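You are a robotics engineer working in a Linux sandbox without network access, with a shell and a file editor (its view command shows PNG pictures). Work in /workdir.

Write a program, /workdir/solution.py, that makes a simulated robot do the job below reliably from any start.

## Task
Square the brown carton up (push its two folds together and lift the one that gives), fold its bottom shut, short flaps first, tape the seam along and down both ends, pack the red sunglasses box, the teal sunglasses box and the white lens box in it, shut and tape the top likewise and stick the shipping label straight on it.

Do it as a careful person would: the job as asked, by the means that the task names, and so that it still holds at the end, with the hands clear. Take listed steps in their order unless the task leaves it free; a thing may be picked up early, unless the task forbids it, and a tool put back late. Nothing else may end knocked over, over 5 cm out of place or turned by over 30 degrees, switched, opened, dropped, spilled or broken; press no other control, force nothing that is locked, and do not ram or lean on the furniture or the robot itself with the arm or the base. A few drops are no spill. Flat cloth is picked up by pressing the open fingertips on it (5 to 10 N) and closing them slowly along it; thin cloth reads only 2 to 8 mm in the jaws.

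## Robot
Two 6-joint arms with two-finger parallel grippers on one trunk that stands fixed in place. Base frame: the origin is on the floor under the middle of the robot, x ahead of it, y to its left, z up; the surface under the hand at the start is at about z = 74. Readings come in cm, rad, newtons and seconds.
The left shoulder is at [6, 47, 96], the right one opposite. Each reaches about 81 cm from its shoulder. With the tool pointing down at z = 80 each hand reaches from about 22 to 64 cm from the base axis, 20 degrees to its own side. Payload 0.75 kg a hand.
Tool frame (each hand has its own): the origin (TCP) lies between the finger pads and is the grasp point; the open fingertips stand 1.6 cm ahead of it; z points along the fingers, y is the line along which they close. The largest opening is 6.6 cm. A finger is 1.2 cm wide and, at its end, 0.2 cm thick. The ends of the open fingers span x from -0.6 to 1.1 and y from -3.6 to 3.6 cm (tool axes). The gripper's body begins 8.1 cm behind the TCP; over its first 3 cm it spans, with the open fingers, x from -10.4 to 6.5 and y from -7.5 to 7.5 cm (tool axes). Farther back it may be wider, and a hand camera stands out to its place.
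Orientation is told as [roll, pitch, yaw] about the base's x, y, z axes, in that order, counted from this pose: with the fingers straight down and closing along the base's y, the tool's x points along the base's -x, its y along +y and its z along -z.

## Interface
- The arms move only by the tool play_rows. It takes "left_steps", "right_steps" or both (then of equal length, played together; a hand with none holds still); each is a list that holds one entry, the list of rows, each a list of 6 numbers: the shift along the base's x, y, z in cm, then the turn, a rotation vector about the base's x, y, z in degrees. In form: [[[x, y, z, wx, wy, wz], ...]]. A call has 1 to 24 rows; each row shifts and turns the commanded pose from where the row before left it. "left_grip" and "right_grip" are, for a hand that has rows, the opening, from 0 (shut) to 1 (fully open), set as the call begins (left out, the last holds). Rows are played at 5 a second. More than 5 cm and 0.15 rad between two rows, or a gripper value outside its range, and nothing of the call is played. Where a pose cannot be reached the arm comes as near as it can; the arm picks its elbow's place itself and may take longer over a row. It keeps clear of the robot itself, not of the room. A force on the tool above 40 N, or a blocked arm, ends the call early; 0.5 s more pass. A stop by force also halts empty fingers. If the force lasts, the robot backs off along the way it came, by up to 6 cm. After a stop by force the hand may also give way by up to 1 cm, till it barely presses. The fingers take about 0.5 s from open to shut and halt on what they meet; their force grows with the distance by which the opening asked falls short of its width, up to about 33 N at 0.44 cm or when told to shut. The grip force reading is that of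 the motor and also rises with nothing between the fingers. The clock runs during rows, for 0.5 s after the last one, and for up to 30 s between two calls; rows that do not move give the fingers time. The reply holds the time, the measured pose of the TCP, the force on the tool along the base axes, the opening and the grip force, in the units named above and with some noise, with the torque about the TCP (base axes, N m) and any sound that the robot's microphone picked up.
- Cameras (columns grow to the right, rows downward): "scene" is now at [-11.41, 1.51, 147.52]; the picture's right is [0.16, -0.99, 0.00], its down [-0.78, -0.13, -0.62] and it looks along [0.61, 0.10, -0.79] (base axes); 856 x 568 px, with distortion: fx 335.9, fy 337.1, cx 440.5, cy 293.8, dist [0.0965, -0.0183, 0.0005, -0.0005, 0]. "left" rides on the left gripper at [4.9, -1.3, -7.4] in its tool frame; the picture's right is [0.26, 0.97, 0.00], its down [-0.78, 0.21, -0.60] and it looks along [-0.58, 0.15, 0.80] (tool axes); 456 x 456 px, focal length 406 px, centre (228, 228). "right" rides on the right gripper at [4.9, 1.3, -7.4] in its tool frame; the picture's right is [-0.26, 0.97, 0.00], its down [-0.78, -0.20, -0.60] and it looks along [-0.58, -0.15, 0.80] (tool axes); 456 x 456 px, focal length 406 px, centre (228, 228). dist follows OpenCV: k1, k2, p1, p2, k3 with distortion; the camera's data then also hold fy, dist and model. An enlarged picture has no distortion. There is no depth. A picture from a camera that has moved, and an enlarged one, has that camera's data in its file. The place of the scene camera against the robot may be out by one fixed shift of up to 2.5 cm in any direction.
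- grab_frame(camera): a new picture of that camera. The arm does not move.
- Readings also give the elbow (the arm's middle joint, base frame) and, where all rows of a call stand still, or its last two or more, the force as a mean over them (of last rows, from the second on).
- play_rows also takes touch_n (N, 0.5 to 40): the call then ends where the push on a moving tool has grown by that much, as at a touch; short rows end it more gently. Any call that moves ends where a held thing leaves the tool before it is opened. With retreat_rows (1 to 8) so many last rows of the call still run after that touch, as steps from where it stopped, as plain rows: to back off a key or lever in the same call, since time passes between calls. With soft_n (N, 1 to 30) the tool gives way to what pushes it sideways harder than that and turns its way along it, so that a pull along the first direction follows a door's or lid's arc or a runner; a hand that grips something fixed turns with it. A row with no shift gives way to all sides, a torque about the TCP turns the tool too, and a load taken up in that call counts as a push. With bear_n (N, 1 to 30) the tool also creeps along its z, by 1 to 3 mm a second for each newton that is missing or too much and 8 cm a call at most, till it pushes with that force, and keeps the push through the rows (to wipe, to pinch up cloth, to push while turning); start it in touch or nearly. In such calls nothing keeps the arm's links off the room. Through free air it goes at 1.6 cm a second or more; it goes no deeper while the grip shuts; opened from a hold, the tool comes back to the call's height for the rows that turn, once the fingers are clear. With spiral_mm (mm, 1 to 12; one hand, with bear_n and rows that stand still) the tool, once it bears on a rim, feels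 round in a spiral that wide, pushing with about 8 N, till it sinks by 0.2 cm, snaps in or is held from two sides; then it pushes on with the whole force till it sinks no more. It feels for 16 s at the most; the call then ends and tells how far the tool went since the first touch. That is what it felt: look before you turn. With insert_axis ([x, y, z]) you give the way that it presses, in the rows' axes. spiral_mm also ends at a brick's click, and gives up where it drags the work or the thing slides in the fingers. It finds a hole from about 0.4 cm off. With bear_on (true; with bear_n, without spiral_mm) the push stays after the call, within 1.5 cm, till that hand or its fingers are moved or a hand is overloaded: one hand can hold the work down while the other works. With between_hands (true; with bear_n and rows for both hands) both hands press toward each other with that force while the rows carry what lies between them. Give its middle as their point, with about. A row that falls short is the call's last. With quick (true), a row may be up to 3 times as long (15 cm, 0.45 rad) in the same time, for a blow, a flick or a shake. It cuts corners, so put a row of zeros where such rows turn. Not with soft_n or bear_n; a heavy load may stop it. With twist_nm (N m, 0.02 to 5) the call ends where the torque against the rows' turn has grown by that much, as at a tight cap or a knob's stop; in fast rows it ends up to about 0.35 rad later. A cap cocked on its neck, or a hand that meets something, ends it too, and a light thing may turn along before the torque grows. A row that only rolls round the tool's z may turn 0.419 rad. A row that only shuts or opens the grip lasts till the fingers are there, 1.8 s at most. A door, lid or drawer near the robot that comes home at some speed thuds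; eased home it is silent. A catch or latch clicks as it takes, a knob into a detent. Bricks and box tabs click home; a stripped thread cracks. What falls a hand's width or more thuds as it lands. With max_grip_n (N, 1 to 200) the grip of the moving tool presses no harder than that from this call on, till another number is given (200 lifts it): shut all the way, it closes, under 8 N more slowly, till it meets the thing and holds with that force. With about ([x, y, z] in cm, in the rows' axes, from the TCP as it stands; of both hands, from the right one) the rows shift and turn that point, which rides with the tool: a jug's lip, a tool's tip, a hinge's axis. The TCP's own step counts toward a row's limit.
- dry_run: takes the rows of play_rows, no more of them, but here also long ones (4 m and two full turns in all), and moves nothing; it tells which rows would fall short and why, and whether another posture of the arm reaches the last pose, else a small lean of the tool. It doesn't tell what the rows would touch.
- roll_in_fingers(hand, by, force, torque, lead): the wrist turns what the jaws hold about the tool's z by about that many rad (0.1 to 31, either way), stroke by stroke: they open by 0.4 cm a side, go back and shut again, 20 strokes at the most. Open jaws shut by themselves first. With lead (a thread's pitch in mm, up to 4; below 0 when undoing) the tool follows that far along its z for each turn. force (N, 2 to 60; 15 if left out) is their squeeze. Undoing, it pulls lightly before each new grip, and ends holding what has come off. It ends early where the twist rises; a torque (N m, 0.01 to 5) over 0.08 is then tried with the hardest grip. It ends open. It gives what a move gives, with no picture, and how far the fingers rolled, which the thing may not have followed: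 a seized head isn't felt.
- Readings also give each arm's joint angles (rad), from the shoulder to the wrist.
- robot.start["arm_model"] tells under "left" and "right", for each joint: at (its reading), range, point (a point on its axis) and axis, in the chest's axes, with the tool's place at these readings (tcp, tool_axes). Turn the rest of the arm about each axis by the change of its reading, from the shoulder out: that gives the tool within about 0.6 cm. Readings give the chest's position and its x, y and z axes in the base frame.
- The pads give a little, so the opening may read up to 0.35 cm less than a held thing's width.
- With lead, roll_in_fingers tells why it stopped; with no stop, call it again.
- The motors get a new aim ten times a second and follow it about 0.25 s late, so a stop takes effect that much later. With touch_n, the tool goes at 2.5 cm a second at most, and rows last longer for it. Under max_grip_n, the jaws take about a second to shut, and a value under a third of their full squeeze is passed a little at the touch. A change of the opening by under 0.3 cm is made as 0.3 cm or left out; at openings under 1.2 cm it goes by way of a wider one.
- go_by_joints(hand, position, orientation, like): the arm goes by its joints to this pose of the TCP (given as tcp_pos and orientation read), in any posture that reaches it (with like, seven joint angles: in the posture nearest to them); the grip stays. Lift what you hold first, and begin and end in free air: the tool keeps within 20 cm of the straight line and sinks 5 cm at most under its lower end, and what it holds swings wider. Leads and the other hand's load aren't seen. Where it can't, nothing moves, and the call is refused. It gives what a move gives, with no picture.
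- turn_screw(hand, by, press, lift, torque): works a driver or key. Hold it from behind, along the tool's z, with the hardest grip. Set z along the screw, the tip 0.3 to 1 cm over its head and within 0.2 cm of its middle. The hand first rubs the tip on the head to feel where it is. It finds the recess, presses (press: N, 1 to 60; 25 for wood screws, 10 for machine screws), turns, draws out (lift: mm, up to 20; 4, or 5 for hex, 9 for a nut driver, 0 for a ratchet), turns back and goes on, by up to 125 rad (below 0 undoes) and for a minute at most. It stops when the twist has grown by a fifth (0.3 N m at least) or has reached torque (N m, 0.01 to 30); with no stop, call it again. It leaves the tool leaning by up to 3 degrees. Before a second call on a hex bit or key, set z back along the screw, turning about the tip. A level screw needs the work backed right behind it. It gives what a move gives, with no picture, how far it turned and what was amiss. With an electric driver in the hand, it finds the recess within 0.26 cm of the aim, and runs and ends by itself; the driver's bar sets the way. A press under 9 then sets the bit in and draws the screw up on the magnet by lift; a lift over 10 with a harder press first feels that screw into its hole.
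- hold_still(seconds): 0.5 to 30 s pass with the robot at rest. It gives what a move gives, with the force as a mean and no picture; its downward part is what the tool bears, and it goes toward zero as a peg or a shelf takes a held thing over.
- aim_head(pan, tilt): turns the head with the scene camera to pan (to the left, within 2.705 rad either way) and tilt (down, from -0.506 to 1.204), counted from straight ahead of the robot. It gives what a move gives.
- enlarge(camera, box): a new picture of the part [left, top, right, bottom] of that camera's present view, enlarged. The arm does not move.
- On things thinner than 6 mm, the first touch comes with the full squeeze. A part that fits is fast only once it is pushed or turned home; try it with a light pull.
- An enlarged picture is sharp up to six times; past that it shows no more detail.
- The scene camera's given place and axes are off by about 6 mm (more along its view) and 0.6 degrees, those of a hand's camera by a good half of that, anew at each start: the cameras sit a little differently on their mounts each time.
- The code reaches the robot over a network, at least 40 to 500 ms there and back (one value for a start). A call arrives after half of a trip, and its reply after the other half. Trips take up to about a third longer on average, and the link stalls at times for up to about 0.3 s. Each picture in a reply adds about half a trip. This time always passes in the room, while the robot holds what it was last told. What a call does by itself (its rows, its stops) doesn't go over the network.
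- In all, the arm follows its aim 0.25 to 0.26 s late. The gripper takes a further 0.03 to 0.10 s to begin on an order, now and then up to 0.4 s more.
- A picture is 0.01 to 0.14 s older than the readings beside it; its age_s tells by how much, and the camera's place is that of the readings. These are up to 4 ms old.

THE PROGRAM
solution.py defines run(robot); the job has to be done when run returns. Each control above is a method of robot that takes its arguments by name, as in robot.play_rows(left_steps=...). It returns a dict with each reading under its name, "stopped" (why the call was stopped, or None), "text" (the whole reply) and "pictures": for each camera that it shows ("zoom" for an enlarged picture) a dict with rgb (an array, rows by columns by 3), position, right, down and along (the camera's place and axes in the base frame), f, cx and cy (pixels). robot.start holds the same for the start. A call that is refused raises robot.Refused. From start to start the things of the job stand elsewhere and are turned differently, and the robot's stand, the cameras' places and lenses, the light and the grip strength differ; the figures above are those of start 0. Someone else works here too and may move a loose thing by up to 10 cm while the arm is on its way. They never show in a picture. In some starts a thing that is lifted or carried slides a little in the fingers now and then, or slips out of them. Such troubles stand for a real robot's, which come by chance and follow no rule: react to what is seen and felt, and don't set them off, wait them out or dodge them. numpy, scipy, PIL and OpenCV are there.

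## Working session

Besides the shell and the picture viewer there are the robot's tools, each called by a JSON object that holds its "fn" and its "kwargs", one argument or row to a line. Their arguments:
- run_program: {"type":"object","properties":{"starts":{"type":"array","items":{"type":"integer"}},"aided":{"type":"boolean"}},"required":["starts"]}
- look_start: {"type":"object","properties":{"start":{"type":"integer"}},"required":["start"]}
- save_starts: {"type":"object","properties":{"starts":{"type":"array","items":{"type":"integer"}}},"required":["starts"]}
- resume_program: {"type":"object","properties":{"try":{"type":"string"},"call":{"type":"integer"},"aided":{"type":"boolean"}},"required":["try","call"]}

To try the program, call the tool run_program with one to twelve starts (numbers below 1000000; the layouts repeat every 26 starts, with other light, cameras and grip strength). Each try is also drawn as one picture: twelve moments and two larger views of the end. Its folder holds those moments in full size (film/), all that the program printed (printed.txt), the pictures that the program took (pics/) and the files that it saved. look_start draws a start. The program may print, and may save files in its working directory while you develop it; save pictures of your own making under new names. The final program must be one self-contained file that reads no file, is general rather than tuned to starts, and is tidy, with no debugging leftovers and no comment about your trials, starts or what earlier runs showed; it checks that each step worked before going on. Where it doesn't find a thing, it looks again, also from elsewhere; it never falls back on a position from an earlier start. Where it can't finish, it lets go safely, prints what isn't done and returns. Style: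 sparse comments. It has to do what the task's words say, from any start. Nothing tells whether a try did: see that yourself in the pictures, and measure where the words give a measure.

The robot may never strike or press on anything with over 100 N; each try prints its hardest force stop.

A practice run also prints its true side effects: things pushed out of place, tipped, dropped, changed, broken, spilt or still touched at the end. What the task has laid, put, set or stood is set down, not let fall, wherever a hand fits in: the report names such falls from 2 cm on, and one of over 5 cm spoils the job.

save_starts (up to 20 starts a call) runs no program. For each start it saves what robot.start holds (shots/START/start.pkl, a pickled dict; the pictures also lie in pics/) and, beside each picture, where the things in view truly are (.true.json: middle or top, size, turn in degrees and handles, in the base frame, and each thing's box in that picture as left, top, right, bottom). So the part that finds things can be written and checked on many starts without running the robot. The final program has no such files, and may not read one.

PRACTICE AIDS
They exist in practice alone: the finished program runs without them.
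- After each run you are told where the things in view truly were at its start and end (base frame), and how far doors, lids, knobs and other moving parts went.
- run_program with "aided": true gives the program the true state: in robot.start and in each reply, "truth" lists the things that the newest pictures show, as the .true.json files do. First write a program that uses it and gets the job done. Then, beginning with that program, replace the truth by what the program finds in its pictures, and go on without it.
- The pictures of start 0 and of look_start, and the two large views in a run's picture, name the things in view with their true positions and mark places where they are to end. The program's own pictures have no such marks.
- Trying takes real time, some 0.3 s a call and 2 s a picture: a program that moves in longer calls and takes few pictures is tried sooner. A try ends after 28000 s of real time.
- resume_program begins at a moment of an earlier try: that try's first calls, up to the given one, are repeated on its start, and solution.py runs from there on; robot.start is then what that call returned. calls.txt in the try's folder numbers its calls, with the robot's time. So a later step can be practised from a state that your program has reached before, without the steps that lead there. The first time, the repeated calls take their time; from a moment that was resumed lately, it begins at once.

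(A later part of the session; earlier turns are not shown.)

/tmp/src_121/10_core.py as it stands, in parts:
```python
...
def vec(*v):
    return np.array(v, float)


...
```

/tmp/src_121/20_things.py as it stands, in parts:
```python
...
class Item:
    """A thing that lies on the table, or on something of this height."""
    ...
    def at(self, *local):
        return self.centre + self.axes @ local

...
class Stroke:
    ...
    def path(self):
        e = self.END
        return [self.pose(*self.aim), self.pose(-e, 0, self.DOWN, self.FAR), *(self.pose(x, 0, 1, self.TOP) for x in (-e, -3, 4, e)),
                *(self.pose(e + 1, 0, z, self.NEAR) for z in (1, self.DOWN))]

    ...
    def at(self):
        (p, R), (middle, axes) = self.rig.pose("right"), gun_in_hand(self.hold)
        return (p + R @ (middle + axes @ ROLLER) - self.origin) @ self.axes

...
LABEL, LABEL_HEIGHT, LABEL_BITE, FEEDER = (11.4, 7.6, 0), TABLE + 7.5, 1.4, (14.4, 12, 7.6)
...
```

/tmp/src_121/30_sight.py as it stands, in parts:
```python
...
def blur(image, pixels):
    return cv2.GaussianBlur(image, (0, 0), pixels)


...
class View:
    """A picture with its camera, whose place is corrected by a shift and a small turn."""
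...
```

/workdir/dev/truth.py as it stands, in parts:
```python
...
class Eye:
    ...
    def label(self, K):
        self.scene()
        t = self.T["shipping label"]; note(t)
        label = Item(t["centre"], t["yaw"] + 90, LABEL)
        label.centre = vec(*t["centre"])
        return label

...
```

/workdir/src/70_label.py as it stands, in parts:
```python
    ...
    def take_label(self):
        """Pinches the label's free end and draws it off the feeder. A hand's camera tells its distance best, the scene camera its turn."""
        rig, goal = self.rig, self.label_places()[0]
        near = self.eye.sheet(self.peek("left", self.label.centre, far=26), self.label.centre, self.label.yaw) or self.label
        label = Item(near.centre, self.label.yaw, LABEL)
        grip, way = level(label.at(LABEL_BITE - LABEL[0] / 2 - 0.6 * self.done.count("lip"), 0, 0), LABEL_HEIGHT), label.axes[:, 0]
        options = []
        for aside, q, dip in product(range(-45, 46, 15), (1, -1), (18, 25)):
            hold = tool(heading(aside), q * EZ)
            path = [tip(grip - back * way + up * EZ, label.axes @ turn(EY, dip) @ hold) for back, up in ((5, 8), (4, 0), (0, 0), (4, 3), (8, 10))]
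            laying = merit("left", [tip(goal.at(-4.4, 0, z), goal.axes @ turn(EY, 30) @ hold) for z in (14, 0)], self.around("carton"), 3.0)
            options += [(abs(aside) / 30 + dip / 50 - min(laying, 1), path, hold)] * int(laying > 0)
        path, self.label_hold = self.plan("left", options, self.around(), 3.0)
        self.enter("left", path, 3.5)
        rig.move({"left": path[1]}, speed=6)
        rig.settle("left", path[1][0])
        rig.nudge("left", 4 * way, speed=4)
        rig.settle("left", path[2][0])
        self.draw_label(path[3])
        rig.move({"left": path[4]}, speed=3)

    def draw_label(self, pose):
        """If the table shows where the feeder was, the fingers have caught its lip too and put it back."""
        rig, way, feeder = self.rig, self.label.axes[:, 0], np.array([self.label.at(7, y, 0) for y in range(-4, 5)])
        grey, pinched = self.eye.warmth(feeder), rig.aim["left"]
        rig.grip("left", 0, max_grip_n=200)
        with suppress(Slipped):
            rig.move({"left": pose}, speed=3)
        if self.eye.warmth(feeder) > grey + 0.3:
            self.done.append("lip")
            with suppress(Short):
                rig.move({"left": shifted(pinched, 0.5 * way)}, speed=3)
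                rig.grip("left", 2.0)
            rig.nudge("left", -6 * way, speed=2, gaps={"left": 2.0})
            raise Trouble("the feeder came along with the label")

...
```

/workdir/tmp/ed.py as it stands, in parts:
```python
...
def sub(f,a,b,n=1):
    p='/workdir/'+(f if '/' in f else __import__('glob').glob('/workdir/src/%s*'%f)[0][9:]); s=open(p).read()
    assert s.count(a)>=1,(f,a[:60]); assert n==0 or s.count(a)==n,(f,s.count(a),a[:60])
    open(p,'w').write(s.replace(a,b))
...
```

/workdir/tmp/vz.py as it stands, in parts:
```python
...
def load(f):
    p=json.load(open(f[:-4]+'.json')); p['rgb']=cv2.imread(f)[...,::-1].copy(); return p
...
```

```bash
cd /workdir && sed -n 178,184p src/40_eye.py && python3 - <<'EOF'
import sys; sys.path.insert(0,'tmp')
from ed import *
sub('70','self.label.at(7, y, 0)','self.label.at(6.1, y, 0)')
sub('70','0.6 * self.done.count("lip")','0.5 * self.done.count("lip")')
EOF
cat > tmp/t40.py <<'EOF'
import sys,glob,json,re,numpy as np,cv2
sys.path.insert(0,'tmp')
exec(open('tmp/vz.py').read()) if False else None
print(open('tmp/vz.py').read()[:1500])
EOF
python3 tmp/t40.py
```

```text
    def warmth(self, points):
        """How much redder than blue these points look."""
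        view = self.zoom(points.mean(0), 12)
        log = np.log(blur(view.rgb, 1) + 4)
        note("warmth", view.at(log[..., 0] - log[..., 2], points))
        return np.median(view.at(log[..., 0] - log[..., 2], points))

import sys, json, glob, time, pickle, os
exec("".join(open(f).read() for f in sorted(glob.glob('/workdir/src/[1-4]*.py'))))
np.set_printoptions(suppress=True,precision=2,linewidth=200)
def note(*a): print("  ",*a)
def load(f):
    p=json.load(open(f[:-4]+'.json')); p['rgb']=cv2.imread(f)[...,::-1].copy(); return p
def draw(view, shape, q, im=None, col=(0,255,0), s=1):
    im=view.rgb[...,::-1].astype(np.uint8).copy() if im is None else im
    for c,u,v in shape(q[None])[0][0]:
        cv2.polylines(im,[np.rint(16*s*view.project(np.array([c+u+v,c+u-v,c-u-v,c-u+v]))).astype(np.int32)],True,col,1,cv2.LINE_AA,4)
    return im
def tiles(ims, cols, w=428):
    ims=[cv2.resize(i,(w,w*2//3),interpolation=cv2.INTER_AREA) for i in ims]; ims+=[0*ims[0]]*(-len(ims)%cols)
    cv2.imwrite('/workdir/tmp/m.png',np.vstack([np.hstack(ims[i:i+cols]) for i in range(0,len(ims),cols)]))
```

```bash
cd /workdir && cat > tmp/t40.py <<'EOF'
exec(open('/workdir/tmp/vz.py').read())
cases=[('125_start10',(63.38,14.42),7.0,(134,137)),('125_start10',(62.86,13.49),8.6,(167,171)),('125_start10',(62.27,12.64),10.4,(199,202)),('125_start4',(57.65,13.24),17.2,(140,144)),('125_start4',(57.25,12.69),16.6,(175,178))]
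for run,c,yaw,ns in cases:
    lab=Item(vec(*c,0),yaw,LABEL,LABEL_HEIGHT)
    for x in (7,6.5,6.1):
        out=[]
        for n in ns:
            v=View(load('/workdir/runs/%s/pics/%d_zoom.png'%(run,n)))
            log=np.log(blur(v.rgb,1)+4); pts=np.array([lab.at(x,y,0) for y in range(-4,5)])
            out.append(round(float(np.median(v.at(log[...,0]-log[...,2],pts))),2))
        print(run,ns,x,out)
EOF
python3 tmp/t40.py 2>&1 | tail -20; grep -n "class View" -A14 src/30_sight.py | head -20
```

```text
125_start10 (134, 137) 7 [-0.06, 0.54]
125_start10 (134, 137) 6.5 [-0.05, 0.52]
125_start10 (134, 137) 6.1 [-0.03, 0.52]
125_start10 (167, 171) 7 [-0.06, 0.03]
125_start10 (167, 171) 6.5 [-0.05, -0.06]
125_start10 (167, 171) 6.1 [-0.02, -0.06]
125_start10 (199, 202) 7 [-0.06, -0.06]
125_start10 (199, 202) 6.5 [-0.05, -0.06]
125_start10 (199, 202) 6.1 [-0.04, -0.06]
125_start4 (140, 144) 7 [-0.15, 0.44]
125_start4 (140, 144) 6.5 [-0.14, 0.44]
125_start4 (140, 144) 6.1 [-0.08, 0.44]
125_start4 (175, 178) 7 [-0.14, -0.12]
125_start4 (175, 178) 6.5 [-0.14, -0.11]
125_start4 (175, 178) 6.1 [-0.04, -0.0]
17:class View:
18-    """A picture with its camera, whose place is corrected by a shift and a small turn."""
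19-
20-    def __init__(self, picture, correction=np.zeros(6), scale=1.0):
21-        self.rgb = cv2.resize(picture["rgb"], None, fx=scale, fy=scale, interpolation=cv2.INTER_AREA).astype(np.float32)
22-        self.origin = vec(*picture["position"]) + correction[:3]
23-        self.axes = spin(correction[3:]) @ np.column_stack([picture[k] for k in ("right", "down", "along")])
24-        self.f = scale * vec(picture["f"], picture.get("fy", picture["f"]))
25-        self.centre = scale * (vec(picture["cx"], picture["cy"]) + 0.5) - 0.5
26-        self.bulge = picture.get("dist", (0, 0))[:2]
27-        self.size, self.whole = vec(*self.rgb.shape[1::-1]), "dist" in picture
28-
29-    def stretch(self, xy):
30-        q = np.minimum((xy ** 2).sum(-1, keepdims=True), 3)
31-        return 1 + q * (self.bulge[0] + q * self.bulge[1])
```

```bash
cd /workdir && sed -i 's/self.label.at(6.1, y, 0)/self.label.at(6.3, y, 0)/' src/70_label.py && python3 final.py && python3 tmp/lint.py; cp solution.py /tmp/solution_126.py; rm -rf /tmp/src_126; cp -r src /tmp/src_126; diff /tmp/solution_121.py solution.py
```

```text
2820 lines
unused def run 2817
long lines 0 160
1373a1374,1384
>     def gaping(self, K):
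>         """Whether the edges of raised long flaps show better than those of shut ones."""
>         view, gain = self.zoom(K.middle, 27), 0
>         match = Match(view, K.middle, "brown", 0, self.arms(view))
>         for flap in (-2, -1):
>             rows = np.tile(self.row(K), (9, 1))
>             rows[1:, flap] = np.arange(40, 62, 3)
>             scores = match.score(lambda q: carton_panels(q, K.middle[2], K.based, False), rows, 1)[0]
>             gain += scores[1:].max() - scores[0]
>         return gain > 3
> 
2233c2244
<         hold = self.plan("left", options, self.around("carton"), OPEN, [gun])
---
>         hold, taped = self.plan("left", options, self.around("carton"), OPEN, [gun]), self.carton.sealed
2235,2239c2246,2254
<         rig.move({"left": hold[1]}, speed=5)
<         rig.move({"left": shifted(hold[2], 0.5 * EZ)}, speed=3, gaps={"left": 4.0})
<         rig.move({"left": shifted(hold[2], -2.2 * EZ)}, speed=3, gaps={"left": 3.0})
<         if rig.tip("left")[2] > stroke.origin[2] + 1.5:
<             raise Trouble("the long flaps don't go down")
---
>         for z, speed, gap in ((3, 5, OPEN), (0.5, 3, 4.0), (-2.2, 3, 3.0)):
>             rig.move({"left": shifted(hold[2], z * EZ)}, speed=speed, gaps={"left": gap})
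>         if rig.tip("left")[2] < stroke.origin[2] + 1.5:
>             stroke.lay_on(self.keep_track())
>             if taped or self.done.count("gape") > 1 or not self.eye.gaping(self.carton):
>                 return
>             self.done.append("gape")
>         rig.nudge("left", 11 * EZ, speed=5, gaps={"left": OPEN})
>         raise Trouble("the long flaps don't go down")
2265d2279
<         stroke.lay_on(self.keep_track())
2413c2427
<         grip, way = level(label.at(LABEL_BITE - LABEL[0] / 2, 0, 0), LABEL_HEIGHT), label.axes[:, 0]
---
>         grip, way = level(label.at(LABEL_BITE - LABEL[0] / 2 - 0.5 * self.done.count("lip"), 0, 0), LABEL_HEIGHT), label.axes[:, 0]
2430,2442c2444,2456
<         """If the table shows where the feeder was, the fingers have caught its lip too: they put it back and take less."""
<         rig, feeder = self.rig, np.array([self.label.at(7, y, 0) for y in range(-4, 5)])
<         grey = self.eye.warmth(feeder)
<         for _ in range(3):
<             pinched = rig.aim["left"]
<             rig.grip("left", 0, max_grip_n=200)
<             with suppress(Slipped):
<                 rig.move({"left": pose}, speed=3)
<             if self.eye.warmth(feeder) < grey + 0.3:
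<                 return
<             rig.move({"left": pinched}, speed=3)
<             rig.grip("left", 1.5)
<             rig.nudge("left", -1.3 * self.label.axes[:, 0], speed=2)
---
>         """If the table shows where the feeder was, the fingers have caught its lip too and put it back."""
>         rig, way, feeder = self.rig, self.label.axes[:, 0], np.array([self.label.at(6.3, y, 0) for y in range(-4, 5)])
>         grey, pinched = self.eye.warmth(feeder), rig.aim["left"]
>         rig.grip("left", 0, max_grip_n=200)
>         with suppress(Slipped):
>             rig.move({"left": pose}, speed=3)
>         if self.eye.warmth(feeder) > grey + 0.3:
>             self.done.append("lip")
>             with suppress(Short):
>                 rig.move({"left": shifted(pinched, 0.5 * way)}, speed=3)
>                 rig.grip("left", 2.0)
>             rig.nudge("left", -6 * way, speed=2, gaps={"left": 2.0})
>             raise Trouble("the feeder came along with the label")
2781c2795
<                 ("tape the bottom", self.tape, 14), ("put the tape gun back", self.tidy, 7),
---
>                 ("tape the bottom", self.tape, 14), ("put the tape gun back", self.tidy, 10),
2783,2784c2797,2798
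<                 ("fold the top shut", self.shut, 14), ("tape the top", self.tape, 14), ("put the tape gun back", self.tidy, 7),
<                 ("stick the label on", self.stick, 6)]
---
>                 ("fold the top shut", self.shut, 14), ("tape the top", self.tape, 14), ("put the tape gun back", self.tidy, 10),
>                 ("stick the label on", self.stick, 8)]
```

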